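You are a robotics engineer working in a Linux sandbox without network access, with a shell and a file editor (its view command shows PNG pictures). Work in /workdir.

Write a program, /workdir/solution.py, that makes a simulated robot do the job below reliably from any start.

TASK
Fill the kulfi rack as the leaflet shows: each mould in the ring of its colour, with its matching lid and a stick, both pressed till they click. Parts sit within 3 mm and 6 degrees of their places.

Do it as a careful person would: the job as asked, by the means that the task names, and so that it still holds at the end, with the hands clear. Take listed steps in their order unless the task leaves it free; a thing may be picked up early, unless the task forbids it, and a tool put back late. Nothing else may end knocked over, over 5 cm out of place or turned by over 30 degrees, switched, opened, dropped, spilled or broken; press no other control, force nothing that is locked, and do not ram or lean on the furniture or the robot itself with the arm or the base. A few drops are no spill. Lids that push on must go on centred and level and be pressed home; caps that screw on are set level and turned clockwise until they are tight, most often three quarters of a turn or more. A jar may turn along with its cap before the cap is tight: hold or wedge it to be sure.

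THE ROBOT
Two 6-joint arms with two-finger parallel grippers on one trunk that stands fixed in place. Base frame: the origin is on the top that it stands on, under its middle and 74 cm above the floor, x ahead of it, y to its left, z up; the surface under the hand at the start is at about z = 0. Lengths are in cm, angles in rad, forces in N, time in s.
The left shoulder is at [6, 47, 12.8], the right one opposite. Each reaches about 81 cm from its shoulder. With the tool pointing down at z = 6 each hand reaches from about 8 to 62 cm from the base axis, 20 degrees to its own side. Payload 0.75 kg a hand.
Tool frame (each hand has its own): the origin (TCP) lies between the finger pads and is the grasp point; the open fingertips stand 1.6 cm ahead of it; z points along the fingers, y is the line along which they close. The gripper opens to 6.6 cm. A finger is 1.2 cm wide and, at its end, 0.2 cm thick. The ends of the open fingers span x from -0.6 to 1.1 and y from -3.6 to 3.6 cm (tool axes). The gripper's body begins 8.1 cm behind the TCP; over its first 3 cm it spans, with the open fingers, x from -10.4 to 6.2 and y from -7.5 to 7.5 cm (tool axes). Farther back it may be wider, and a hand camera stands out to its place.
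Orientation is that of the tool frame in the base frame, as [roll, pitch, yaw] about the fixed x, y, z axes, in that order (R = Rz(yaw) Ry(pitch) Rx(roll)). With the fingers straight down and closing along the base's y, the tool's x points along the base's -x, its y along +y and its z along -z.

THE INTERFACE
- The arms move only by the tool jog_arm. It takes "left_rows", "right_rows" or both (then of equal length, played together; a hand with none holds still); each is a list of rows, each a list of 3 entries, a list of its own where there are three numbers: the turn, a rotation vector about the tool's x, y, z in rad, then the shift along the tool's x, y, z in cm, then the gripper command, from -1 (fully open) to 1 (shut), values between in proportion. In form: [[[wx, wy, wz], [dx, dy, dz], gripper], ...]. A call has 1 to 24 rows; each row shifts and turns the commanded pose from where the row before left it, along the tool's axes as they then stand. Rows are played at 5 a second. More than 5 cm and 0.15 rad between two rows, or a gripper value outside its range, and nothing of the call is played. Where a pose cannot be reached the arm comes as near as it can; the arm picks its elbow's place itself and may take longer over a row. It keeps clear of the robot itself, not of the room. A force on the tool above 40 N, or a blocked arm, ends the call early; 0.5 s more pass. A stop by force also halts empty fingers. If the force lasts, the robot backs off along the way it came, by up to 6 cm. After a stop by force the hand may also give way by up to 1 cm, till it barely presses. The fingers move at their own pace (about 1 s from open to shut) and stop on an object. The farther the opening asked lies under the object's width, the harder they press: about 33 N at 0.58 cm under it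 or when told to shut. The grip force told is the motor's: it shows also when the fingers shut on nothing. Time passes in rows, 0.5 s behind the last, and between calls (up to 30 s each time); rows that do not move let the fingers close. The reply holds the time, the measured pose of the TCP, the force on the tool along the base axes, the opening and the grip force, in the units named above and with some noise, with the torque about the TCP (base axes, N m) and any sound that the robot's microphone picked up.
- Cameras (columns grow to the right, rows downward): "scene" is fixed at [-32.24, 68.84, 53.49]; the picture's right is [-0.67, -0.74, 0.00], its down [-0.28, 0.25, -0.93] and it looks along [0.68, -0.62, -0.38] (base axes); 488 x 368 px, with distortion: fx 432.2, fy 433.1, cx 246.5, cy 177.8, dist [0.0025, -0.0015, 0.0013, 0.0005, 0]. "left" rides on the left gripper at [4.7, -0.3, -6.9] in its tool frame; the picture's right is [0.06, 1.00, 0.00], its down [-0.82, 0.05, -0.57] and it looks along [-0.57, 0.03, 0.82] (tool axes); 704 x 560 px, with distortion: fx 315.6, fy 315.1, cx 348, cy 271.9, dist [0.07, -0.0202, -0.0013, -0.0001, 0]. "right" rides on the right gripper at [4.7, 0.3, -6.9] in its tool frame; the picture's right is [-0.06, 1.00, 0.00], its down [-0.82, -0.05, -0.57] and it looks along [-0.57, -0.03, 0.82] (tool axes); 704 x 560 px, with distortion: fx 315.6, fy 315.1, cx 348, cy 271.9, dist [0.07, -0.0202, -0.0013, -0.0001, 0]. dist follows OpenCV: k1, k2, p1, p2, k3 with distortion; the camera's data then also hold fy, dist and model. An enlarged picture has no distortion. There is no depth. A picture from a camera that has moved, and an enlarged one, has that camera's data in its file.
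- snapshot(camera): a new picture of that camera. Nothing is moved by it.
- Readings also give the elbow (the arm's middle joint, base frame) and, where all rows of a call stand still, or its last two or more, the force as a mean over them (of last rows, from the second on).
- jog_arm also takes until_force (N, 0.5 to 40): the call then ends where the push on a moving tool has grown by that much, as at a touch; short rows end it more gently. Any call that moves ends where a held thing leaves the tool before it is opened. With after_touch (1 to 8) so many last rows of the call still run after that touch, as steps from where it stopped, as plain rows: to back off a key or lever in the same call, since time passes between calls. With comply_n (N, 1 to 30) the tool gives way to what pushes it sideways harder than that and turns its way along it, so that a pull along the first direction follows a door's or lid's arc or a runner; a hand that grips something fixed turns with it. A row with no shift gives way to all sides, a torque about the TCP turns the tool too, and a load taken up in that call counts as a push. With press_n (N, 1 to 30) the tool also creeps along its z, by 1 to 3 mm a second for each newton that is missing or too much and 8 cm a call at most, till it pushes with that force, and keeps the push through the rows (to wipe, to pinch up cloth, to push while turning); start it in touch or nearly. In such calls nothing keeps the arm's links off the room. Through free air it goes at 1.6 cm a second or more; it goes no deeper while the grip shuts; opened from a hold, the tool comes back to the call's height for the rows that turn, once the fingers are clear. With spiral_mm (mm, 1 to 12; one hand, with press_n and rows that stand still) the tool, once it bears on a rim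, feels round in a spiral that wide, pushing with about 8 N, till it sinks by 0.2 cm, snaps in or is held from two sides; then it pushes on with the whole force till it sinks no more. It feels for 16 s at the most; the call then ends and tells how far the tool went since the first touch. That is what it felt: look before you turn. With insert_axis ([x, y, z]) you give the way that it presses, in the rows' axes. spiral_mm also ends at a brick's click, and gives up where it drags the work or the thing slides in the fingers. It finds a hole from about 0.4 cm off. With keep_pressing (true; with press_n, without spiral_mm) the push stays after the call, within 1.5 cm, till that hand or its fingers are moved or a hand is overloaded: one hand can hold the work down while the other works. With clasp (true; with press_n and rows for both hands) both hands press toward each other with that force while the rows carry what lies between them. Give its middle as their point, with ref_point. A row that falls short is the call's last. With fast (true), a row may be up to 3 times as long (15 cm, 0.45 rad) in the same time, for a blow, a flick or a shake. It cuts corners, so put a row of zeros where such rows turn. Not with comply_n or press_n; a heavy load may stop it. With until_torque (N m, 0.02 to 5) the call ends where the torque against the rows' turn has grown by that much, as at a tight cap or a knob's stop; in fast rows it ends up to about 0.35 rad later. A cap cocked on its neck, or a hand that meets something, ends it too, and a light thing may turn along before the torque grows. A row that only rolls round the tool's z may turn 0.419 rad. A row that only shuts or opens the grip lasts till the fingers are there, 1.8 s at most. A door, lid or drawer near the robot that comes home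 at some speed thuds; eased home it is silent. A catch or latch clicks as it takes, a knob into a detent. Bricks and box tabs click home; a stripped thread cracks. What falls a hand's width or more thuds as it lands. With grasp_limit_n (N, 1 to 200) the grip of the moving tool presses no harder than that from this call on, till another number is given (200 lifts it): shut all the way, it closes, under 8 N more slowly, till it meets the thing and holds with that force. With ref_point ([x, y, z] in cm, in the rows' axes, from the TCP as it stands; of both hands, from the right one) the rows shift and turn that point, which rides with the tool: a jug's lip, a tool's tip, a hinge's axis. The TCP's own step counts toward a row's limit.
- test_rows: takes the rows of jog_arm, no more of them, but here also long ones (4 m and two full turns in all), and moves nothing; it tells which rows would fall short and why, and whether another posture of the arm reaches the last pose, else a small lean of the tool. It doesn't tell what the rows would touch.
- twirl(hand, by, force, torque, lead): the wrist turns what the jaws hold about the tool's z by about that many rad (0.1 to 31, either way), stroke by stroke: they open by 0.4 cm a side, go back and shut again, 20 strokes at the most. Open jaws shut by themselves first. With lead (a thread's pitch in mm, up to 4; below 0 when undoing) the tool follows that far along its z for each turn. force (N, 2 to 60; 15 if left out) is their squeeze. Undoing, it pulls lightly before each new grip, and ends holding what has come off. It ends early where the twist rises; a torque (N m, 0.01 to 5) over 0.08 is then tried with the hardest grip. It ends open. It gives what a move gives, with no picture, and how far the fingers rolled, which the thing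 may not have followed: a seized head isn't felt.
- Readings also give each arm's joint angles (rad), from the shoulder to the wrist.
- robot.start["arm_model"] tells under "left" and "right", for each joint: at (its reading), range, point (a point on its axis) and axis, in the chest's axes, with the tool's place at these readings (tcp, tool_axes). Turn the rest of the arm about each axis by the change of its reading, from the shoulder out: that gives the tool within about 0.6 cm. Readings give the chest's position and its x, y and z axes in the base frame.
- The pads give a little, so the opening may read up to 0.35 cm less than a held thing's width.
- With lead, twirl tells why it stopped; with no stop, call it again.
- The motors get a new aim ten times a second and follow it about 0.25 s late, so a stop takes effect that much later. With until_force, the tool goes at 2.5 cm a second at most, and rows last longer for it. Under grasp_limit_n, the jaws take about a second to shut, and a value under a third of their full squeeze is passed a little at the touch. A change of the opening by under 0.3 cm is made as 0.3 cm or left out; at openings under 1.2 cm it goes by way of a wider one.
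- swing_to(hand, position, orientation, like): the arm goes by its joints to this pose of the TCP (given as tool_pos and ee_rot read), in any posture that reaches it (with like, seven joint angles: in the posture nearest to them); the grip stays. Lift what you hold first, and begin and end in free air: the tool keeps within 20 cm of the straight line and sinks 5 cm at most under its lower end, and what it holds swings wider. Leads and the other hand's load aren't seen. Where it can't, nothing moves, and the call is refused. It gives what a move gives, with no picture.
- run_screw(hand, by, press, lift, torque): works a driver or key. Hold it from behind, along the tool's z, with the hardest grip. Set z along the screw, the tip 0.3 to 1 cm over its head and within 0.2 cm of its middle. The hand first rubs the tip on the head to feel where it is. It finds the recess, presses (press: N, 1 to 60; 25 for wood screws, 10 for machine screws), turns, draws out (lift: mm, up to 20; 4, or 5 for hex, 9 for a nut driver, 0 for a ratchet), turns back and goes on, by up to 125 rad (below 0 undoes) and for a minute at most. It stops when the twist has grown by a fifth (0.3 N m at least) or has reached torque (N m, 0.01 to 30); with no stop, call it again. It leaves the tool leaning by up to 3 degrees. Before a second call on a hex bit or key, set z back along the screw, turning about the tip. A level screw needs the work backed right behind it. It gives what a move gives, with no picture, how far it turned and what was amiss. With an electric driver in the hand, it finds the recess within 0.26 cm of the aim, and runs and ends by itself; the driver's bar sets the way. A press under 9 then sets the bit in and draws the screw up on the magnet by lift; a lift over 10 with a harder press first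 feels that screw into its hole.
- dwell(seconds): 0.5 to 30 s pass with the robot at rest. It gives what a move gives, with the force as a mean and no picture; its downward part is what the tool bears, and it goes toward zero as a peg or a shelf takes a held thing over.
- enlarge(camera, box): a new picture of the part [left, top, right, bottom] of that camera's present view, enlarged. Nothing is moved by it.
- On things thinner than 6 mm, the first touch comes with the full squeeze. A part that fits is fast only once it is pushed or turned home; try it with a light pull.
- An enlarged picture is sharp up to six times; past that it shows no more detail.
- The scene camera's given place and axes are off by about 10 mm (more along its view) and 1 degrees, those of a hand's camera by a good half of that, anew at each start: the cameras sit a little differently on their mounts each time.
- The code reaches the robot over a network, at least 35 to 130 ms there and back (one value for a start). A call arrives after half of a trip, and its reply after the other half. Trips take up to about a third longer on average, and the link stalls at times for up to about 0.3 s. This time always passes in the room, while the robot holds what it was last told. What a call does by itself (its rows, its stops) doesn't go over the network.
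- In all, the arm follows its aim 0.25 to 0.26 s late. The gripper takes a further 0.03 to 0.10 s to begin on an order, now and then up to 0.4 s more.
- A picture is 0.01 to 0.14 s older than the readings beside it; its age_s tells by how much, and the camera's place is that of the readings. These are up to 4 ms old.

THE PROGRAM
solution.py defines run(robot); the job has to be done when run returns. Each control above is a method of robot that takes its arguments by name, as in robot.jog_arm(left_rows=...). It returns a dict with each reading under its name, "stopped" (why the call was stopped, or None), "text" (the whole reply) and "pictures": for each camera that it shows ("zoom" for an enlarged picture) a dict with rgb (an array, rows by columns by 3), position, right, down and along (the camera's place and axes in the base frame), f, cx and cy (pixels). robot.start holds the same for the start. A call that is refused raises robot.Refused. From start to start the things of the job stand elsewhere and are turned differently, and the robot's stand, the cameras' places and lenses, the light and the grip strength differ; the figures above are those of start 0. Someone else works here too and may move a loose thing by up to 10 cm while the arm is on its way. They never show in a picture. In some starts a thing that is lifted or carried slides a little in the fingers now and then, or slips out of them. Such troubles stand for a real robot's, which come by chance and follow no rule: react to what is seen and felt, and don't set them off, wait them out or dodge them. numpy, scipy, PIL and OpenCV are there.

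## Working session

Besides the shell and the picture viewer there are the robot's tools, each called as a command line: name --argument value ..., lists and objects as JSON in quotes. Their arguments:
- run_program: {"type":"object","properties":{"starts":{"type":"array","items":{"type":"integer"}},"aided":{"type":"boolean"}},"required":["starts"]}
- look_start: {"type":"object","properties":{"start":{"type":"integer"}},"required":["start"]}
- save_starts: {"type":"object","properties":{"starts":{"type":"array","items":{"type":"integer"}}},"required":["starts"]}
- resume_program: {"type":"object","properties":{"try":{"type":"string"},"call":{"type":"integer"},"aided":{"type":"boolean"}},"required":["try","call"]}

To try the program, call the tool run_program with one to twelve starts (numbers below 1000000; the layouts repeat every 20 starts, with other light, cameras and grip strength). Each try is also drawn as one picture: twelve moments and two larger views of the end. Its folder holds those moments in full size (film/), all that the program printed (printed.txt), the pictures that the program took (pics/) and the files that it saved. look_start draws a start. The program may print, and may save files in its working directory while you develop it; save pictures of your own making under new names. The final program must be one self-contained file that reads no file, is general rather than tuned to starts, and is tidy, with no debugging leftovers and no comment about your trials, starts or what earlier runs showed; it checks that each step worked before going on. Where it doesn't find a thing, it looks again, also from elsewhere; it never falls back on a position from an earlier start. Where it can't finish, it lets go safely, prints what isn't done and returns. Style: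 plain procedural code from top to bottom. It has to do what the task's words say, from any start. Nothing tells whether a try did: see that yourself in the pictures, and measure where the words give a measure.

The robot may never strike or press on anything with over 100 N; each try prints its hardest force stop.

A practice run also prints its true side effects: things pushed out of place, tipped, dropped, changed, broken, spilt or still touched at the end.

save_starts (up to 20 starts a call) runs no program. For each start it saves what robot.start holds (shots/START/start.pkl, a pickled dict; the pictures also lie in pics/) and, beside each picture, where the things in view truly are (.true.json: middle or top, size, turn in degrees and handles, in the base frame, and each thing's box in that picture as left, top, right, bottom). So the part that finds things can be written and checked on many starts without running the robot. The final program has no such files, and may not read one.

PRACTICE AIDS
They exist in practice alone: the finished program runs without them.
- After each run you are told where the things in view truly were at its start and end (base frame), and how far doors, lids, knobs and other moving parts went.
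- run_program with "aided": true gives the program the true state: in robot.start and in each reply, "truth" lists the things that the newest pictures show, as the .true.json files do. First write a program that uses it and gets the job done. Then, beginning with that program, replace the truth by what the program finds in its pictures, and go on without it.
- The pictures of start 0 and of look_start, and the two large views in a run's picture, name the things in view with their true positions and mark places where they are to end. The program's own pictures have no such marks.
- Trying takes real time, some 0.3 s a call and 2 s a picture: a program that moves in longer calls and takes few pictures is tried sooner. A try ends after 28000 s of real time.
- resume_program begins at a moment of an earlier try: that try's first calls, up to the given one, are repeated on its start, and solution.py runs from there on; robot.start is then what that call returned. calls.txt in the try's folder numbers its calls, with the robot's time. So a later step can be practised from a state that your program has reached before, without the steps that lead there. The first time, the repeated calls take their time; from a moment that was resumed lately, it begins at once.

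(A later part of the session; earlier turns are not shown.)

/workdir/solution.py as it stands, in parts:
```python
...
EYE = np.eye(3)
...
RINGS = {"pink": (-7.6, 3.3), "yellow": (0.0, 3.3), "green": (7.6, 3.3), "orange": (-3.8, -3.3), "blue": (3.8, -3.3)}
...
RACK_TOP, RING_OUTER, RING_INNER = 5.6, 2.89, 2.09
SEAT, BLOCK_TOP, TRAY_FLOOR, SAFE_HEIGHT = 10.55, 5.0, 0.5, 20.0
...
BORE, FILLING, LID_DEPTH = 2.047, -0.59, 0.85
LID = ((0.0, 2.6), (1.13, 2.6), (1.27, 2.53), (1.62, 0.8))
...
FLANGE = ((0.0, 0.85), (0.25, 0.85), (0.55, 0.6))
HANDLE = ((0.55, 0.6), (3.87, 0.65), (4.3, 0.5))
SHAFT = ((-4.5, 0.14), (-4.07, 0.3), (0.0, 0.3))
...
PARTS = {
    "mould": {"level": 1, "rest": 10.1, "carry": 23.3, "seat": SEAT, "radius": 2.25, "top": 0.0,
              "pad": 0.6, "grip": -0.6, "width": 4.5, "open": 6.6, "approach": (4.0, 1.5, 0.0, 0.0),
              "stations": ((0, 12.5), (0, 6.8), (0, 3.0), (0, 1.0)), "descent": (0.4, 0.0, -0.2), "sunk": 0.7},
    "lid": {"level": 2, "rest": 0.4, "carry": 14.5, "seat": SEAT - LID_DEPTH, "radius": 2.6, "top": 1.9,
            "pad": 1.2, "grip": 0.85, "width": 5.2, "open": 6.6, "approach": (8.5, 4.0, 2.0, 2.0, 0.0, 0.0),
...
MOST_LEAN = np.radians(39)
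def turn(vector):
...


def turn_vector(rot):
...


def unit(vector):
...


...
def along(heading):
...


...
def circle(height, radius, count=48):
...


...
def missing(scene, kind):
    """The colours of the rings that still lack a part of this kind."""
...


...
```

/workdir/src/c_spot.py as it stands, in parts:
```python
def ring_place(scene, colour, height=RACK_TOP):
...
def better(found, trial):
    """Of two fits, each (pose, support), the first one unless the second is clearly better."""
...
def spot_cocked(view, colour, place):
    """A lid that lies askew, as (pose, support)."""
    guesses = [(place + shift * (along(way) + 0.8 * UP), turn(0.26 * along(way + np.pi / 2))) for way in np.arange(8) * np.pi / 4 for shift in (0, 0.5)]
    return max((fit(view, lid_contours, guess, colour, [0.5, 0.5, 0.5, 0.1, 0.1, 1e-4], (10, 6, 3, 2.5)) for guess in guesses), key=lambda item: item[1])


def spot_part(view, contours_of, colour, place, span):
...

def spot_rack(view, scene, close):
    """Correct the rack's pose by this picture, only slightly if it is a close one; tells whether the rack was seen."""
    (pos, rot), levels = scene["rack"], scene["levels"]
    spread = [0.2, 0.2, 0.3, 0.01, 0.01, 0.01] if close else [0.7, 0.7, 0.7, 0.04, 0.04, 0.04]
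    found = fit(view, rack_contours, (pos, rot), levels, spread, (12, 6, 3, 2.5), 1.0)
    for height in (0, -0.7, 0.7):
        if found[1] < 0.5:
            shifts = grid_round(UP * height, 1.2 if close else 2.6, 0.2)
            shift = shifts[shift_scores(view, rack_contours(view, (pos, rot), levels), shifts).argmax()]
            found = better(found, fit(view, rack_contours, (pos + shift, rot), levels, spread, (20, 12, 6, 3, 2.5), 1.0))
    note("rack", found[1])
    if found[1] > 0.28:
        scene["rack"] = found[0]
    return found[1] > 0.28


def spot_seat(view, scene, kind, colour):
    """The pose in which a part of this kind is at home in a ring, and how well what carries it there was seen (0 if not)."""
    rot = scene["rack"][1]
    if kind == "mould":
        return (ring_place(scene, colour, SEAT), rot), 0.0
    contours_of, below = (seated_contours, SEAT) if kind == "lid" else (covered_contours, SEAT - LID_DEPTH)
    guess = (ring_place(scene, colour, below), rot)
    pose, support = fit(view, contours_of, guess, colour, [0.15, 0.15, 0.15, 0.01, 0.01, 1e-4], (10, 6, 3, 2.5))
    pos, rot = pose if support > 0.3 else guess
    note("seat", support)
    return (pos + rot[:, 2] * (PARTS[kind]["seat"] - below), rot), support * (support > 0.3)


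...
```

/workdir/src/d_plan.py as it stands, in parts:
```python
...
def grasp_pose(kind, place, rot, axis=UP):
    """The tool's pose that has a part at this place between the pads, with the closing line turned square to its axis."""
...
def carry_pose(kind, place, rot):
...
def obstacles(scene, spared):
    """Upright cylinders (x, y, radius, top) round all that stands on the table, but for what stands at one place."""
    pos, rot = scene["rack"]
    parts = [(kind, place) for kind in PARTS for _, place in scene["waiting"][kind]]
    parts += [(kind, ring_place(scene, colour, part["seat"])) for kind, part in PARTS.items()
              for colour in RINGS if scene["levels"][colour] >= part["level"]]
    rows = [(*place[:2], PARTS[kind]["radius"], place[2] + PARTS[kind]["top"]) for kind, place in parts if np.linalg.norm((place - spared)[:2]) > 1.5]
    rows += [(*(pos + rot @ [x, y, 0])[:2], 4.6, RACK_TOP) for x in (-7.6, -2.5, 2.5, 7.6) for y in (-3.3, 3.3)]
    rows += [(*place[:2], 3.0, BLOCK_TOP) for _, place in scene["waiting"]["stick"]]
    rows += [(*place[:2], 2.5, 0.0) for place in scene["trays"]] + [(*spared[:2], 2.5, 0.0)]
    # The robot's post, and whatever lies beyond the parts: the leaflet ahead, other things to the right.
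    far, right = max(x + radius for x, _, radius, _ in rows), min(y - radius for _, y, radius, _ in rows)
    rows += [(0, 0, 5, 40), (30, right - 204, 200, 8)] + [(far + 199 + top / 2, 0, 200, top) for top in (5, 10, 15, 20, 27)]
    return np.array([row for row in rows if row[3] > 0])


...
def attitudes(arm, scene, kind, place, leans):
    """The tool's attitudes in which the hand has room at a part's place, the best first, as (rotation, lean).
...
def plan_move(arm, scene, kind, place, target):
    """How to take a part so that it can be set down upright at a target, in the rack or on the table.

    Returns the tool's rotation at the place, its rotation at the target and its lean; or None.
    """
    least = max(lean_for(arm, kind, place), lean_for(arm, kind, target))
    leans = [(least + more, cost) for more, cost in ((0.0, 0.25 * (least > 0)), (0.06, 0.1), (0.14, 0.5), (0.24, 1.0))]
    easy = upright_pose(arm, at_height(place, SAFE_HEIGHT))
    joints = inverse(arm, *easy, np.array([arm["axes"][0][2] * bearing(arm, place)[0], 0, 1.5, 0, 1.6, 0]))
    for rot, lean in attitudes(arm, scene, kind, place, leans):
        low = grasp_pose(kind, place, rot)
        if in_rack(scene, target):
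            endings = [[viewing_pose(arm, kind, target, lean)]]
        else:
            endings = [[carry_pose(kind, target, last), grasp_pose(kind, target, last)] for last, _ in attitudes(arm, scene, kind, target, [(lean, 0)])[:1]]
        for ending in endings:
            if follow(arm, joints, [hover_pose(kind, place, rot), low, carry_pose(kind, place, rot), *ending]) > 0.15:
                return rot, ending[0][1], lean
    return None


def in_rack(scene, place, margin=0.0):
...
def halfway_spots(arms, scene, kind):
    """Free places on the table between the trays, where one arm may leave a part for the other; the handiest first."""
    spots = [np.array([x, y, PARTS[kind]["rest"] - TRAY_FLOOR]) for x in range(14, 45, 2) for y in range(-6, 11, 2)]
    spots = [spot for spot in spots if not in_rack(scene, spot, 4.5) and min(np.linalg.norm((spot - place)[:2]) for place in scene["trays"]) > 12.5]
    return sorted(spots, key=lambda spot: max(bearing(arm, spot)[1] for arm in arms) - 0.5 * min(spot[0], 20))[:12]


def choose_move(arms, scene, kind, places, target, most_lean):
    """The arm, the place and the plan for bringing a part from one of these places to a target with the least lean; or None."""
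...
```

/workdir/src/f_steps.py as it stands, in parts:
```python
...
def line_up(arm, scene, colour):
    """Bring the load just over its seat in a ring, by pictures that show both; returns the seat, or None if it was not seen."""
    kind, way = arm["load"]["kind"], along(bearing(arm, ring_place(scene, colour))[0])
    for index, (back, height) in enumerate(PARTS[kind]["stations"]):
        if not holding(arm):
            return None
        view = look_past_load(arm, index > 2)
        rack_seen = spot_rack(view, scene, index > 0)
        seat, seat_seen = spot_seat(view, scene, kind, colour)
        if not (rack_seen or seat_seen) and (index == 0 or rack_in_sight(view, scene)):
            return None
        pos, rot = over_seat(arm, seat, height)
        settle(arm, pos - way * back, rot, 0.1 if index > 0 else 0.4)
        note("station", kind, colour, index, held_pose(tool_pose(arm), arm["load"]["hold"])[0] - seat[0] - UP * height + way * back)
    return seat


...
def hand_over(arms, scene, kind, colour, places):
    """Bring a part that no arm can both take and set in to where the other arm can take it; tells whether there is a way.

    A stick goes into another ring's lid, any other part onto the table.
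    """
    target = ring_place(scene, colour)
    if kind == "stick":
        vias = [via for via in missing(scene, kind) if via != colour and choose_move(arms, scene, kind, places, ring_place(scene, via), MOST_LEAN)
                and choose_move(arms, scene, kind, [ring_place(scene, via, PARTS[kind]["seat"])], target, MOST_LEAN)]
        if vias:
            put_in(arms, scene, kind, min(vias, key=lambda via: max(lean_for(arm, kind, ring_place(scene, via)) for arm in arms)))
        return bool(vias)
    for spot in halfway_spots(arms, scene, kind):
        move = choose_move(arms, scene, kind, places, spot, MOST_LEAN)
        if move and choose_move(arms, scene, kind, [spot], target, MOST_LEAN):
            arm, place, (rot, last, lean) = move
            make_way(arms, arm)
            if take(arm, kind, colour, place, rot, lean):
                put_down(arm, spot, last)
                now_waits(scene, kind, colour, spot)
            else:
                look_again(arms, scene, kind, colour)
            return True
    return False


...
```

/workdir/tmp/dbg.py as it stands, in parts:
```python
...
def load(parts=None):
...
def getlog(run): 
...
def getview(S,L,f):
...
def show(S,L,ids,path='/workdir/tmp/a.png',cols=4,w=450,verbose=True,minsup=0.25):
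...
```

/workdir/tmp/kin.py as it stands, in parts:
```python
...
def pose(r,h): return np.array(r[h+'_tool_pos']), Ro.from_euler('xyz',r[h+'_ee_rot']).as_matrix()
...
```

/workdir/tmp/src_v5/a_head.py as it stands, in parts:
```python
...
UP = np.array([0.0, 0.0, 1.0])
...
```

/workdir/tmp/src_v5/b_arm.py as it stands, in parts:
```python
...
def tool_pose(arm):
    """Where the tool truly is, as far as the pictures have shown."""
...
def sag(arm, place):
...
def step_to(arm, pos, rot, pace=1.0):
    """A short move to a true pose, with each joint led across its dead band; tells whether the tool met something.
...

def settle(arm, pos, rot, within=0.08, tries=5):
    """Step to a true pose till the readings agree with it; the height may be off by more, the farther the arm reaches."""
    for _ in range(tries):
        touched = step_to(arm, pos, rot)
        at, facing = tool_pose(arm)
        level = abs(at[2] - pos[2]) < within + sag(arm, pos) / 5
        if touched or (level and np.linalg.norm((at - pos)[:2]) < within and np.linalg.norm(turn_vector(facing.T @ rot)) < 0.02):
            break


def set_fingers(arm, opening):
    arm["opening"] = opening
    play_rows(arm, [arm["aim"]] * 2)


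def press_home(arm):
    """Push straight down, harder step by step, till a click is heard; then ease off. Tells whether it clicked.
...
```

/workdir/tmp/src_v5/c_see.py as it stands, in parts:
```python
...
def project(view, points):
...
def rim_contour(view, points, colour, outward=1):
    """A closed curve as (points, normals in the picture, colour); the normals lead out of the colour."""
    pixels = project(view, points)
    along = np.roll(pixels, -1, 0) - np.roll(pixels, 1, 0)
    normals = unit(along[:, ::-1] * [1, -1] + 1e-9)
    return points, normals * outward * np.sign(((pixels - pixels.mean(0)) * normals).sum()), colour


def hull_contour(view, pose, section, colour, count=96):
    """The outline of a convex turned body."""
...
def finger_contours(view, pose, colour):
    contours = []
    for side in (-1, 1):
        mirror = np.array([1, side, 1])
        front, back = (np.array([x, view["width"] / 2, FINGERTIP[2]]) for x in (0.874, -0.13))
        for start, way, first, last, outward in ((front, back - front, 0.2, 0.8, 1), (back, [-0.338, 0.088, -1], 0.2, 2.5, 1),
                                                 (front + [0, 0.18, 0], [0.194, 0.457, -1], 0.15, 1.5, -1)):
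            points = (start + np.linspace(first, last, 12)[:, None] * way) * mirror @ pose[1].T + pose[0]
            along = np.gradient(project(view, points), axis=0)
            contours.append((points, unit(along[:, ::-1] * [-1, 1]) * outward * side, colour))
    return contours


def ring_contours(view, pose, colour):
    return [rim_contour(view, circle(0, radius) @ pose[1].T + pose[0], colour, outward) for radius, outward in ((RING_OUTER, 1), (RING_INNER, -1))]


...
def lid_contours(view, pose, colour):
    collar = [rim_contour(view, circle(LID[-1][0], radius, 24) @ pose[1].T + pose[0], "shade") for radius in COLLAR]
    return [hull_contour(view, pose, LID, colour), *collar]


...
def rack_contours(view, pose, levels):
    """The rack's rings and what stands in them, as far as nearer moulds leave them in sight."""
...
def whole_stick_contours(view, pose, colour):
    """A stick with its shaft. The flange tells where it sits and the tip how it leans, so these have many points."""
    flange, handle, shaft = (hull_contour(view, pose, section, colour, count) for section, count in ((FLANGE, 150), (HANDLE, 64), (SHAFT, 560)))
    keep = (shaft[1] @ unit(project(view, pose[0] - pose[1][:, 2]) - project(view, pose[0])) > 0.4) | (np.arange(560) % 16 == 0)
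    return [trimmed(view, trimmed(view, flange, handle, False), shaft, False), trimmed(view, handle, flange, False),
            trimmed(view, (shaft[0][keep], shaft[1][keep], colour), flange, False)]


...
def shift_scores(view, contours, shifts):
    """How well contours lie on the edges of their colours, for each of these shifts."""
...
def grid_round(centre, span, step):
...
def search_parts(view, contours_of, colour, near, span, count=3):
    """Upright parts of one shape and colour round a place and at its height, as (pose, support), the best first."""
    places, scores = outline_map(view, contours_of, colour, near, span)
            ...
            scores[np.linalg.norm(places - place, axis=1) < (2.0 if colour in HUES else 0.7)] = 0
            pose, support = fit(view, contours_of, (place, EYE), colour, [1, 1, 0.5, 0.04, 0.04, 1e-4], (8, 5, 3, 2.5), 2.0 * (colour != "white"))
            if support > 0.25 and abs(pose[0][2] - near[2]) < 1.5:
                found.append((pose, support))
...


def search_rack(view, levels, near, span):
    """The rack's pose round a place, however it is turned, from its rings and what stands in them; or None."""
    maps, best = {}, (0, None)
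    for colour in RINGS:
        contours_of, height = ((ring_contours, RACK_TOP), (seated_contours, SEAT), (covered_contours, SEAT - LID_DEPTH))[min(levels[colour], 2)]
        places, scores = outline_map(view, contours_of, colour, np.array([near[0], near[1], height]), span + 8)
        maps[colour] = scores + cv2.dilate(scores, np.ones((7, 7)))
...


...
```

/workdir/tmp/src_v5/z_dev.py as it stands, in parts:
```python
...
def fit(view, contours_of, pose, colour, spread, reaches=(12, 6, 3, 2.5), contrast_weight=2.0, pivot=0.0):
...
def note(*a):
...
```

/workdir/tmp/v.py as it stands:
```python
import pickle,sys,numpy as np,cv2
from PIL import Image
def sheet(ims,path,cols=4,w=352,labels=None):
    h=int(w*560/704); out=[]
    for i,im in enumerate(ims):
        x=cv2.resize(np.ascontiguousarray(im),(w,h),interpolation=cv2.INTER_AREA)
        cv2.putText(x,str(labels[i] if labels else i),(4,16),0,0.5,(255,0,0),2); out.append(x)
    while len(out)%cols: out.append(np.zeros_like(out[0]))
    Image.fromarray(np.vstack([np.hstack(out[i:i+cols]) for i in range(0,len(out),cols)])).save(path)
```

View /workdir/tmp/a.png

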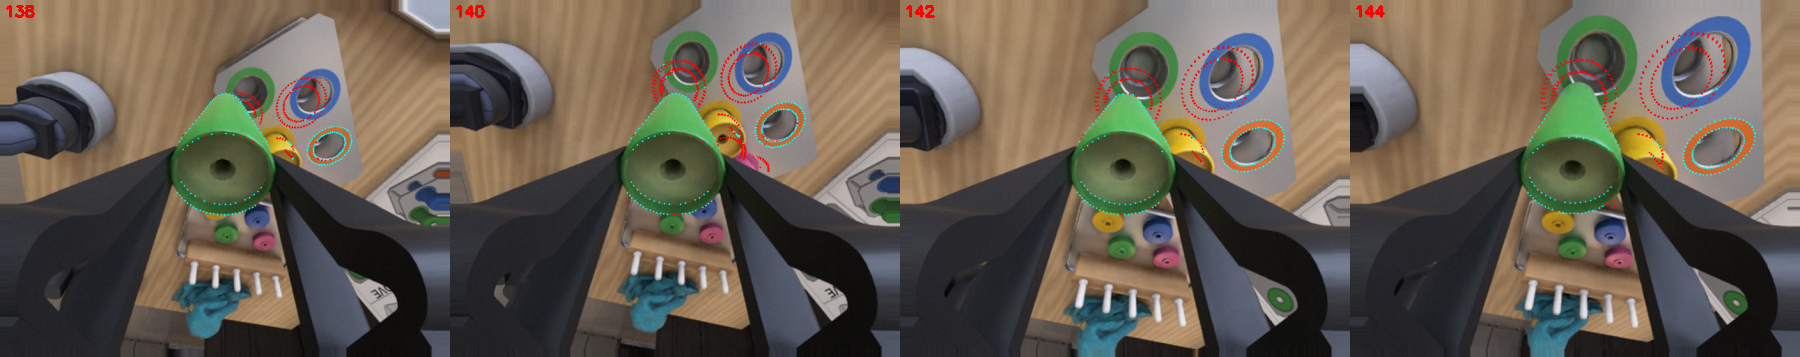

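```bash
cd /workdir; cp -r src tmp/src_v6; python3 - <<'E'
import re
p='src/c_spot.py'; s=open(p).read()
old=s[s.index('def spot_rack('):s.index('def spot_seat(')]
new='''def spot_rack(view, scene, close):
    """Correct the rack's pose by this picture, only slightly if it is a close one; tells whether the rack was seen."""
    (pos, rot), levels = scene["rack"], scene["levels"]
    spread = [0.2, 0.2, 0.3, 0.01, 0.01, 0.01] if close else [0.7, 0.7, 0.7, 0.04, 0.04, 0.04]
    found = fit(view, rack_contours, (pos, rot), levels, spread, (12, 6, 3, 2.5), 1.0)
    for height in (0, -0.7, 0.7):
        if found[1] < 0.5:
            shifts = grid_round(UP * height, 1.2 if close else 2.6, 0.2)
            shift = shifts[shift_scores(view, rack_contours(view, (pos, rot), levels), shifts).argmax()]
            found = better(found, fit(view, rack_contours, (pos + shift, rot), levels, spread, (20, 12, 6, 3, 2.5), 1.0))
    # A rack that has been turned still fits by one or two of its rings.
    anew = search_rack(view, levels, pos, 8) if found[1] < 0.6 and not close else None
    if anew:
        found = better(found, fit(view, rack_contours, anew, levels, spread, (6, 3, 2.5), 1.0))
    note("rack", found[1])
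    seen = found[1] > (0.28 if close else 0.38)
    if seen:
        scene["rack"] = found[0]
    return seen


'''
open(p,'w').write(s.replace(old,new))
E
cat > tmp/t50.py <<'E'
import sys; sys.path.insert(0,'/workdir/tmp')
from dbg import *
S=load(); S['note']=lambda *a: NOTES.append(a); NOTES=[]
rng=np.random.default_rng(int(sys.argv[2])); res={}
for d in sorted(glob.glob(f'/workdir/runs/{sys.argv[1]}*'))[int(sys.argv[2])::2]:
    L=getlog(os.path.basename(d)); by={}
    for f in L['fits']:
        if f['by']=='spot_rack' and f['spread'][0]==0.7: by.setdefault(f['id'],[]).append(f)
    for i,fs in by.items():
        if rng.uniform()>0.5: continue
        f=max(fs,key=lambda f:f['support']); view=getview(S,L,f); pos,rot=f['pose']
        # turn about a random ring, or shift
        if rng.uniform()<0.6:
            c=pos+rot@[*list(S['RINGS'].values())[rng.integers(5)],0]+np.r_[rng.normal(0,.8,2),0]; R=S['turn'](S['UP']*rng.uniform(.08,.45)*rng.choice([-1,1]))
            g=(c+R@(pos-c),R@rot)
        else: g=(pos+rng.uniform(1,9)*S['along'](rng.uniform(0,7)),S['turn'](S['UP']*rng.uniform(-.2,.2))@rot)
        scene=dict(rack=g,levels=f['colour']); t=time.time(); ok=S['spot_rack'](view,scene,False); t=time.time()-t
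        err=max(np.linalg.norm(S['ring_place'](scene,c)-S['ring_place'](dict(rack=(pos,rot)),c)) for c in S['RINGS'])
        k='rejected' if not ok else 'right' if err<0.7 else 'WRONG'; res[k]=res.get(k,0)+1
        if k!='right': print(d[-3:],i,k,round(err,1),'true',round(f['support'],2),'got',round(NOTES[-1][1],2),list(f['colour'].values()),round(t,1),flush=True)
print(res)
E
(python3 tmp/t50.py 023 0 > tmp/o0.txt 2>&1 & python3 tmp/t50.py 023 1 > tmp/o1.txt 2>&1; wait); head -40 tmp/o0.txt tmp/o1.txt
```

```text
==> tmp/o0.txt <==
201 60 WRONG 4.6 true 0.73 got 0.48 [0, 0, 0, 0, 0] 0.7
201 123 rejected 10.0 true 0.64 got 0.0 [0, 1, 1, 0, 0] 1.3
{'right': 62, 'WRONG': 1, 'rejected': 1}

==> tmp/o1.txt <==
202 370 rejected 3.8 true 0.56 got 0.31 [2, 2, 2, 2, 1] 2.1
{'right': 80, 'rejected': 1}
```

```bash
cd /workdir; grep -n "anew" src/c_spot.py; cat > tmp/t51.py <<'E'
import sys; sys.path.insert(0,'/workdir/tmp')
from dbg import *
S=load(); S['note']=lambda *a: None
L=getlog(sys.argv[1]); i=int(sys.argv[2])
fs=[f for f in L['fits'] if f['id']==i and f['by']=='spot_rack']; f=max(fs,key=lambda f:f['support']); view=getview(S,L,f)
print(f['pose'][0],f['support'])
rng=np.random.default_rng(0)
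for k in range(6):
    near=f['pose'][0]+np.r_[rng.normal(0,2,2),0]
    r=S['search_rack'](view,f['colour'],near,8)
    print(None if r is None else (r[0]-f['pose'][0], S['turn_vector'](r[1]@f['pose'][1].T)))
show(S,L,[i],cols=1,w=704,verbose=False)
E
python3 tmp/t51.py 023_start201 60 | head
```

```text
64:    anew = search_rack(view, levels, pos, 8) if found[1] < 0.6 and not close else None
65:    if anew:
66:        found = better(found, fit(view, rack_contours, anew, levels, spread, (6, 3, 2.5), 1.0))
[37.93  6.44  5.93] 0.7284768211920529
None
None
None
None
None
None
```

View /workdir/tmp/a.png

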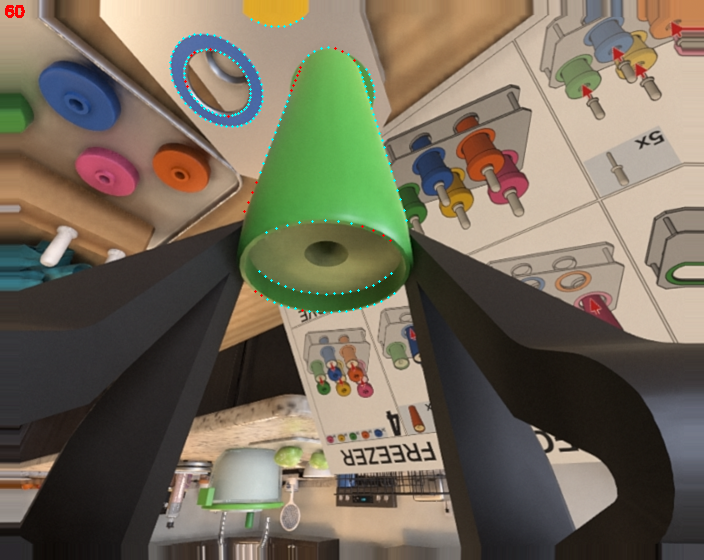

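```bash
cd /workdir; cat > tmp/t52.py <<'E'
import sys; sys.path.insert(0,'/workdir/tmp')
from dbg import *
out={}
for pre in sys.argv[1:]:
  for d in sorted(glob.glob(f'/workdir/runs/{pre}*')):
    if not os.path.exists(d+'/log.pkl'): continue
    L=pickle.load(open(d+'/log.pkl','rb')); F={n:max(r.get('left_force',[0,0,0])[2] if 'left_rows' in k else r.get('right_force',[0,0,0])[2],-99) for n,name,k,r,w in L['calls'] if name=='jog_arm'}
    for x in L['notes']:
        if x[1]=='station': out.setdefault((x[2],x[4]),[]).append((round(float(x[5][2]),2),round(F.get(x[0],0)),d[-12:],x[0]))
for k,v in sorted(out.items()): print(k,len(v),sorted(v)[-4:],'Fmax',max(x[1] for x in v))
E
python3 tmp/t52.py 023 025 | cut -c1-260 | head -20
```

```text
('lid', 0) 89 [(0.4, 0, '025_start215', 434), (0.41, -1, '023_start203', 409), (0.47, -2, '023_start202', 299), (0.5, 0, '023_start201', 261)] Fmax 4
('lid', 1) 89 [(0.15, -4, '023_start210', 403), (0.15, 2, '023_start205', 235), (0.16, 0, '023_start200', 332), (0.22, -3, '023_start209', 253)] Fmax 3
('lid', 2) 89 [(0.2, 1, '023_start208', 307), (0.22, 0, '023_start202', 382), (0.22, 3, '023_start208', 382), (0.23, -2, '023_start203', 340)] Fmax 4
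('mould', 0) 88 [(0.3, -6, '025_start216', 109), (0.35, -6, '023_start105', 168), (0.42, -4, '023_start205', 125), (0.49, -6, '025_start216', 220)] Fmax 6
('mould', 1) 88 [(0.23, -4, '025_start212', 194), (0.23, 2, '023_start208', 190), (0.24, -4, '023_start202', 194), (0.25, -4, '025_start215', 166)] Fmax 3
('mould', 2) 88 [(0.21, -4, '023_start200', 164), (0.25, -4, '023_start202', 165), (0.35, 1, '023_start204', 160), (1.71, 29, '025_start211', 143)] Fmax 29
('mould', 3) 88 [(0.15, 2, '023_start206', 73), (0.19, 1, '023_start208', 63), (0.22, 1, '025_start211', 77), (0.85, 22, '025_start211', 145)] Fmax 22
('stick', 0) 101 [(0.28, 3, '023_start204', 637), (0.28, 3, '023_start210', 704), (0.31, 2, '025_start214', 593), (0.41, 1, '023_start202', 554)] Fmax 4
('stick', 1) 101 [(0.15, -3, '023_start202', 663), (0.16, -5, '025_start216', 715), (0.17, 3, '023_start210', 707), (0.25, -5, '023_start203', 726)] Fmax 6
('stick', 2) 101 [(0.2, 3, '023_start209', 613), (0.23, 3, '023_start200', 479), (0.29, 1, '023_start201', 487), (0.6, -3, '023_start105', 574)] Fmax 5
```

```bash
cd /workdir; python3 - <<'E'
p='src/b_arm.py'; s=open(p).read()
old=s[s.index('def settle('):s.index('def set_fingers(')]
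new='''def settle(arm, pos, rot, within=0.08, tries=5):
    """Step to a true pose till the readings agree with it; tells whether the tool met something.

    The height may be off by more, the farther the arm reaches.
    """
    for _ in range(tries):
        if step_to(arm, pos, rot):
            return True
        at, facing = tool_pose(arm)
        level = abs(at[2] - pos[2]) < within + sag(arm, pos) / 5
        if level and np.linalg.norm((at - pos)[:2]) < within and np.linalg.norm(turn_vector(facing.T @ rot)) < 0.02:
            break
    return False


'''
open(p,'w').write(s.replace(old,new))
p='src/f_steps.py'; s=open(p).read()
s=s.replace('''        settle(arm, pos - way * back, rot, 0.1 if index > 0 else 0.4)
''','''        if settle(arm, pos - way * back, rot, 0.1 if index > 0 else 0.4):
            return None
''')
s=s.replace('''"""Bring the load just over its seat in a ring, by pictures that show both; returns the seat, or None if it was not seen."""''','''"""Bring the load just over its seat in a ring, by pictures that show both.

    Returns the seat, or None if it was not seen or the load met something on the way.
    """''')
open(p,'w').write(s)
E
python3 tmp/build.py dev; cat tmp/faults1.py >> solution.py; tail -5 solution.py
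```

```text
        _lower(arm, seat); return True
    return _lower(arm, seat)
def press_in(arms, scene, kind, colour):
    if count("press" + kind) == 3: shove(scene)
    return _press_in(arms, scene, kind, colour)
```

run_program --starts '[211,217,218]' --aided true

```text
start 211: the program ran to its end; ended at 944 s after 861 calls; force stops 0; side effects: none; picture: runs/026_start211/film.png
truly, at the start (base frame, cm): kulfi rack middle [29.4, 9.5, 2.8], turned 140.0 degrees; pink kulfi mould middle [24.5, 31.0, 5.3], turned -90.0 degrees; yellow kulfi mould middle [37.5, 41.5, 5.3], turned -90.0 degrees; green kulfi mould middle [41.5, 31.0, 5.3], turned -90.0 degrees; orange kulfi mould middle [33.0, 31.0, 5.3], turned -90.0 degrees; blue kulfi mould middle [28.5, 41.5, 5.3], turned -90.0 degrees; pink mould lid middle [39.3, -16.4, 1.2], turned -86.0 degrees; kulfi stick middle [25.6, -24.2, 4.9], turned -86.0 degrees; yellow mould lid middle [25.6, -10.9, 1.2], turned -86.0 degrees; kulfi stick middle [30.4, -23.9, 4.9], turned -86.0 degrees; green mould lid middle [30.3, -17.0, 1.2], turned -86.0 degrees; kulfi stick middle [35.2, -23.6, 4.9], turned -86.0 degrees; orange mould lid middle [43.1, -9.8, 1.2], turned -86.0 degrees; kulfi stick middle [40.0, -23.3, 4.9], turned -86.0 degrees; blue mould lid middle [34.4, -10.3, 1.2], turned -86.0 degrees; kulfi stick middle [44.8, -23.0, 4.9], turned -86.0 degrees
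truly, at the end (base frame, cm): kulfi rack middle [29.4, 9.5, 2.8], turned 140.0 degrees; pink kulfi mould middle [33.1, 2.2, 5.8], turned -106.0 degrees; yellow kulfi mould middle [27.3, 6.9, 5.8], turned -141.0 degrees; green kulfi mould middle [21.4, 11.8, 5.8], turned -147.0 degrees; orange kulfi mould middle [34.4, 9.6, 5.8], turned -113.0 degrees; blue kulfi mould middle [28.6, 14.5, 5.8], turned -130.0 degrees; pink mould lid middle [33.1, 2.2, 10.5], turned 53.0 degrees; kulfi stick middle [28.6, 14.5, 11.2], turned -86.0 degrees; yellow mould lid middle [27.3, 6.9, 10.5], turned -63.0 degrees; kulfi stick middle [34.4, 9.6, 11.2], turned -71.0 degrees; green mould lid middle [21.4, 11.8, 10.5], turned 59.0 degrees; kulfi stick middle [21.4, 11.8, 11.2], turned -46.0 degrees; orange mould lid middle [34.4, 9.6, 10.5], turned 28.0 degrees; kulfi stick middle [27.3, 6.9, 11.2], turned -50.0 degrees; blue mould lid middle [28.6, 14.5, 10.5], turned -70.0 degrees; kulfi stick middle [33.1, 2.2, 11.2], turned -52.0 degrees
83 FAULT moved mould yellow 5.8
87 RESULT put in mould yellow False
135 FAULT rack 9.4 2.8 0.3
241 FAULT cocked blue 0.3
249 RESULT cocked lid blue False
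285 FAULT moved lid orange 3.6
288 RESULT put in lid orange False
323 FAULT rack 8.0 2.3 0.07
334 RESULT put in lid orange False
441 FAULT cocked yellow 1.6
449 RESULT cocked lid yellow False
554 FAULT rack 5.7 1.6 -0.11
629 FAULT moved stick any -6.7
633 RESULT put in stick orange False
688 FAULT rack 3.6 0.9 0.02
808 FAULT rack 5.7 4.5 0.24
The rack is filled, and all lids and sticks have clicked.
cpu 107 calls 861

start 217: the program ran to its end; ended at 911 s after 880 calls; force stops 0; side effects: none; picture: runs/026_start217/film.png
truly, at the start (base frame, cm): kulfi rack middle [26.8, 10.9, 2.8], turned 177.0 degrees; pink kulfi mould middle [24.6, 37.0, 5.3], turned -100.0 degrees; yellow kulfi mould middle [39.2, 45.1, 5.3], turned -100.0 degrees; green kulfi mould middle [41.4, 34.1, 5.3], turned -100.0 degrees; orange kulfi mould middle [33.0, 35.5, 5.3], turned -100.0 degrees; blue kulfi mould middle [30.4, 46.6, 5.3], turned -100.0 degrees; pink mould lid middle [37.4, -12.8, 1.2], turned -95.0 degrees; kulfi stick middle [22.7, -18.3, 4.9], turned -95.0 degrees; yellow mould lid middle [24.8, -5.1, 1.2], turned -95.0 degrees; kulfi stick middle [27.5, -18.7, 4.9], turned -95.0 degrees; green mould lid middle [28.5, -11.9, 1.2], turned -95.0 degrees; kulfi stick middle [32.3, -19.2, 4.9], turned -95.0 degrees; orange mould lid middle [42.3, -6.8, 1.2], turned -95.0 degrees; kulfi stick middle [37.1, -19.7, 4.9], turned -95.0 degrees; blue mould lid middle [33.6, -6.0, 1.2], turned -95.0 degrees; kulfi stick middle [41.9, -20.1, 4.9], turned -95.0 degrees
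truly, at the end (base frame, cm): kulfi rack middle [26.8, 10.9, 2.8], turned 177.0 degrees; pink kulfi mould middle [34.2, 7.4, 5.8], turned -127.0 degrees; yellow kulfi mould middle [26.6, 7.6, 5.8], turned -157.0 degrees; green kulfi mould middle [19.0, 7.9, 5.8], turned -151.0 degrees; orange kulfi mould middle [30.7, 14.1, 5.8], turned -129.0 degrees; pink mould lid middle [34.2, 7.4, 10.5], turned 59.0 degrees; kulfi stick middle [30.7, 14.1, 11.2], turned -67.0 degrees; yellow mould lid middle [26.6, 7.6, 10.5], turned -79.0 degrees; kulfi stick middle [34.2, 7.4, 11.2], turned -83.0 degrees; green mould lid middle [19.0, 7.9, 10.5], turned 62.0 degrees; kulfi stick middle [23.2, 14.4, 11.2], turned -89.0 degrees; orange mould lid middle [30.7, 14.1, 10.5], turned -104.0 degrees; kulfi stick middle [26.6, 7.6, 11.2], turned -67.0 degrees; blue mould lid middle [23.2, 14.4, 10.5], turned -78.0 degrees; kulfi stick middle [19.0, 7.9, 11.2], turned -59.0 degrees; teal t-shirt middle [36.1, -40.2, 3.2], its own corners (two of the hem, then the upper outer ends) [[36.5, -48.1, 0.1], [35.7, -40.9, 0.1], [45.9, -35.3, 0.1], [28.4, -45.7, 0.1]], the middle of its top edge [38.3, -31.8, 0.5], 20% lying open
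75 FAULT moved mould yellow -7.5
79 RESULT put in mould yellow False
140 FAULT rack 4.8 5.2 -0.17
255 FAULT cocked orange 6.3
271 RESULT cocked lid orange False
310 FAULT moved lid blue -4.1
314 RESULT put in lid blue False
352 FAULT rack 9.0 2.7 0.26
445 FAULT cocked yellow 4.6
453 RESULT cocked lid yellow False
558 FAULT rack 6.8 2.5 0.1
634 FAULT moved stick any 4.3
676 RESULT put in stick pink False
692 FAULT rack 4.1 4.2 0.19
825 FAULT rack 3.5 4.0 -0.04
The rack is filled, and all lids and sticks have clicked.
cpu 91 calls 880

start 218: the program ran to its end; ended at 916 s after 845 calls; force stops 0; side effects: none; picture: runs/026_start218/film.png
truly, at the start (base frame, cm): kulfi rack middle [25.5, 11.0, 2.8], turned -170.0 degrees; pink kulfi mould middle [23.1, 31.1, 5.3], turned -94.0 degrees; yellow kulfi mould middle [36.9, 40.6, 5.3], turned -94.0 degrees; green kulfi mould middle [40.1, 29.9, 5.3], turned -94.0 degrees; orange kulfi mould middle [31.6, 30.5, 5.3], turned -94.0 degrees; blue kulfi mould middle [27.9, 41.3, 5.3], turned -94.0 degrees; pink mould lid middle [38.4, -17.7, 1.2], turned -95.0 degrees; kulfi stick middle [23.7, -23.4, 4.9], turned -95.0 degrees; yellow mould lid middle [25.6, -10.2, 1.2], turned -95.0 degrees; kulfi stick middle [28.5, -23.8, 4.9], turned -95.0 degrees; green mould lid middle [29.4, -16.9, 1.2], turned -95.0 degrees; kulfi stick middle [33.3, -24.2, 4.9], turned -95.0 degrees; orange mould lid middle [43.2, -11.7, 1.2], turned -95.0 degrees; kulfi stick middle [38.1, -24.6, 4.9], turned -95.0 degrees; blue mould lid middle [34.4, -10.9, 1.2], turned -95.0 degrees; kulfi stick middle [42.9, -25.0, 4.9], turned -95.0 degrees
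truly, at the end (base frame, cm): kulfi rack middle [25.5, 11.0, 2.8], turned -170.0 degrees; yellow kulfi mould middle [26.2, 7.9, 5.8], turned -143.0 degrees; green kulfi mould middle [18.7, 6.5, 5.8], turned -144.0 degrees; orange kulfi mould middle [28.6, 15.0, 5.8], turned -115.0 degrees; blue kulfi mould middle [21.2, 13.7, 5.8], turned -143.0 degrees; pink mould lid middle [33.7, 9.1, 10.5], turned 53.0 degrees; kulfi stick middle [28.6, 15.0, 11.2], turned -60.0 degrees; yellow mould lid middle [26.2, 7.9, 10.5], turned -114.0 degrees; kulfi stick middle [33.7, 9.1, 11.2], turned -69.0 degrees; green mould lid middle [18.7, 6.5, 10.5], turned 71.0 degrees; kulfi stick middle [21.2, 13.7, 11.2], turned -58.0 degrees; orange mould lid middle [28.6, 15.0, 10.5], turned -58.0 degrees; kulfi stick middle [26.2, 7.9, 11.2], turned -59.0 degrees; blue mould lid middle [21.2, 13.7, 10.5], turned -99.0 degrees; kulfi stick middle [18.7, 6.5, 11.2], turned -50.0 degrees; teal t-shirt middle [36.1, -45.2, 3.2], its own corners (two of the hem, then the upper outer ends) [[36.5, -53.1, 0.1], [35.7, -45.9, 0.1], [45.9, -40.3, 0.1], [28.4, -50.7, 0.1]], the middle of its top edge [38.3, -36.8, 0.5], 20% lying open
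96 FAULT moved mould yellow 3.9
100 RESULT put in mould yellow False
155 FAULT rack 3.5 3.9 -0.24
270 FAULT cocked orange 0.4
278 RESULT cocked lid orange False
319 FAULT moved lid pink 6.7
324 RESULT put in lid pink False
355 FAULT rack 9.2 4.6 0.06
451 FAULT cocked yellow 3.1
525 FAULT rack 7.7 3.7 -0.24
608 FAULT moved stick any -8.0
612 RESULT put in stick pink False
669 FAULT rack 4.4 4.9 0.22
792 FAULT rack 3.3 4.2 -0.01
The rack is filled, and all lids and sticks have clicked.
cpu 116 calls 845
```

```bash
cd /workdir; python3 - <<'E'
p='src/c_see.py'; s=open(p).read()
s=s.replace('''    along = np.roll(pixels, -1, 0) - np.roll(pixels, 1, 0)
    normals = unit(along[:, ::-1] * [1, -1] + 1e-9)''','''    tangents = np.roll(pixels, -1, 0) - np.roll(pixels, 1, 0)
    normals = unit(tangents[:, ::-1] * [1, -1] + 1e-9)''')
s=s.replace('''            along = np.gradient(project(view, points), axis=0)
            contours.append((points, unit(along[:, ::-1] * [-1, 1]) * outward * side, colour))''','''            tangents = np.gradient(project(view, points), axis=0)
            contours.append((points, unit(tangents[:, ::-1] * [-1, 1]) * outward * side, colour))''')
open(p,'w').write(s)
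E
python3 tmp/build.py final; wc solution.py; python3 -m pyflakes solution.py 2>&1 | head; awk 'length>140{print FNR": "length}' solution.py | tr '\n' ' '; echo; python3 - <<'E'
import ast,re
s=open('/workdir/solution.py').read(); t=ast.parse(s)
names=[n.name for n in t.body if isinstance(n,ast.FunctionDef)]
for n in t.body:
    if isinstance(n,ast.Assign):
        for x in ast.walk(n.targets[0]):
            if isinstance(x,ast.Name): names.append(x.id)
for n in names:
    if len(re.findall(r'\b'+n+r'\b',s))<2: print('unused',n)
for f in t.body:
    if isinstance(f,ast.FunctionDef):
        st={x.id for x in ast.walk(f) if isinstance(x,ast.Name) and isinstance(x.ctx,ast.Store)}|{a.arg for a in f.args.args}
        ld={x.id for x in ast.walk(f) if isinstance(x,ast.Name) and isinstance(x.ctx,ast.Load)}
        if st-ld-{'_'}: print(f.name,'unused',st-ld-{'_'})
        if st&set(names): print(f.name,'shadows',st&set(names))
E
grep -n "#" solution.py | cut -c1-170
```

```text
 1393  8930 68665 solution.py
python3.13: No module named pyflakes
421: 147 487: 144 612: 146 622: 144 663: 152 664: 153 789: 150 874: 156 889: 148 1229: 146 
unused run
12:# Hue and its tolerance, in degrees.
15:# The rack: ring centres on its top plate, and the leaflet's two groups of moulds.
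21:# What looks like a part farther ahead than this is a drawing on the leaflet.
24:# Convex sections of the parts as (height, radius), from a mould's rim, a lid's lower edge, a stick's flange.
34:# For each kind of part: its level in the rack; its height where it waits, when carried and when at home; its radius and its top;
35:# where it is gripped, along the fingers and up the part; its width there and how far the fingers open for it;
36:# the heights over that grip by which the open hand comes down, with a look between any two;
37:# the places (back, up) over its seat that it is brought to after each look; the heights by which it is then lowered;
38:# and the height below which it must have come to be let go.
51:# The middle of the fingertips in the tool's axes, and each joint's stiffness in N cm per rad.
56:# With more lean than this, the hand's camera loses sight of what lies under the fingers.
113:# ---------------------------------------------------------------- arms
290:# ---------------------------------------------------------------- pictures
712:    # A rack that has been turned still fits by one or two of its rings.
745:# ---------------------------------------------------------------- planning
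793:    # The robot's post, and whatever lies beyond the parts: the leaflet ahead, other things to the right.
903:# ---------------------------------------------------------------- finding things
1026:# ---------------------------------------------------------------- taking and placing
1076:        # A finger has come down on the part.
1090:    # The pads centre the part and turn its axis into their plane.
1351:# ---------------------------------------------------------------- the job
```

```bash
cd /workdir; python3 - <<'E'
def rep(p,a,b):
    s=open(p).read(); assert s.count(a)==1,(p,a); open(p,'w').write(s.replace(a,b))
rep('src/c_see.py','''    collar = [rim_contour(view, circle(LID[-1][0], radius, 24)''','''    collar = [rim_contour(view, circle(LID[-1][0], radius, 24)''')
rep('src/c_see.py','''    return [rim_contour(view, circle(0, radius) @ pose[1].T + pose[0], colour, outward) for radius, outward in ((RING_OUTER, 1), (RING_INNER, -1))]''',
'''    return [rim_contour(view, circle(0, radius) @ pose[1].T + pose[0], colour, outward)
            for radius, outward in ((RING_OUTER, 1), (RING_INNER, -1))]''')
rep('src/c_see.py','''    flange, handle, shaft = (hull_contour(view, pose, section, colour, count) for section, count in ((FLANGE, 150), (HANDLE, 64), (SHAFT, 560)))''',
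'''    flange, handle, shaft = (hull_contour(view, pose, section, colour, count)
                             for section, count in ((FLANGE, 150), (HANDLE, 64), (SHAFT, 560)))''')
rep('src/c_see.py','''            pose, support = fit(view, contours_of, (place, EYE), colour, [1, 1, 0.5, 0.04, 0.04, 1e-4], (8, 5, 3, 2.5), 2.0 * (colour != "white"))''',
'''            pose, support = fit(view, contours_of, (place, EYE), colour, [1, 1, 0.5, 0.04, 0.04, 1e-4], (8, 5, 3, 2.5),
                                2.0 * (colour != "white"))''')
rep('src/c_see.py','''    maps, best = {}, (0, None)
    for colour in RINGS:
        contours_of, height = ((ring_contours, RACK_TOP), (seated_contours, SEAT), (covered_contours, SEAT - LID_DEPTH))[min(levels[colour], 2)]''',
'''    maps, best = {}, (0, None)
    tops = ((ring_contours, RACK_TOP), (seated_contours, SEAT), (covered_contours, SEAT - LID_DEPTH))
    for colour in RINGS:
        contours_of, height = tops[min(levels[colour], 2)]''')
rep('src/c_spot.py','''    guesses = [(place + shift * (along(way) + 0.8 * UP), turn(0.26 * along(way + np.pi / 2))) for way in np.arange(8) * np.pi / 4 for shift in (0, 0.5)]
    return max((fit(view, lid_contours, guess, colour, [0.5, 0.5, 0.5, 0.1, 0.1, 1e-4], (10, 6, 3, 2.5)) for guess in guesses), key=lambda item: item[1])''',
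'''    guesses = [(place + shift * (along(way) + 0.8 * UP), turn(0.26 * along(way + np.pi / 2)))
               for way in np.arange(8) * np.pi / 4 for shift in (0, 0.5)]
    found = [fit(view, lid_contours, guess, colour, [0.5, 0.5, 0.5, 0.1, 0.1, 1e-4], (10, 6, 3, 2.5)) for guess in guesses]
    return max(found, key=lambda item: item[1])''')
rep('src/d_plan.py','''    rows = [(*place[:2], PARTS[kind]["radius"], place[2] + PARTS[kind]["top"]) for kind, place in parts if np.linalg.norm((place - spared)[:2]) > 1.5]''',
'''    rows = [(*place[:2], PARTS[kind]["radius"], place[2] + PARTS[kind]["top"])
            for kind, place in parts if np.linalg.norm((place - spared)[:2]) > 1.5]''')
rep('src/d_plan.py','''            endings = [[carry_pose(kind, target, last), grasp_pose(kind, target, last)] for last, _ in attitudes(arm, scene, kind, target, [(lean, 0)])[:1]]''',
'''            endings = [[carry_pose(kind, target, last), grasp_pose(kind, target, last)]
                       for last, _ in attitudes(arm, scene, kind, target, [(lean, 0)])[:1]]''')
rep('src/d_plan.py','''    spots = [spot for spot in spots if not in_rack(scene, spot, 4.5) and min(np.linalg.norm((spot - place)[:2]) for place in scene["trays"]) > 12.5]''',
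'''    spots = [spot for spot in spots
             if not in_rack(scene, spot, 4.5) and min(np.linalg.norm((spot - place)[:2]) for place in scene["trays"]) > 12.5]''')
rep('src/f_steps.py','''        vias = [via for via in missing(scene, kind) if via != colour and choose_move(arms, scene, kind, places, ring_place(scene, via), MOST_LEAN)
''','''        vias = [via for via in missing(scene, kind)
                if via != colour and choose_move(arms, scene, kind, places, ring_place(scene, via), MOST_LEAN)
''')
E
python3 tmp/build.py final; awk 'length>140{print FNR": "length}' solution.py; cp -r src tmp/src_v7; cp solution.py tmp/final_v7.py; md5sum solution.py
```

```text
04f143a839f03905b0d06f255f326b70  solution.py
```

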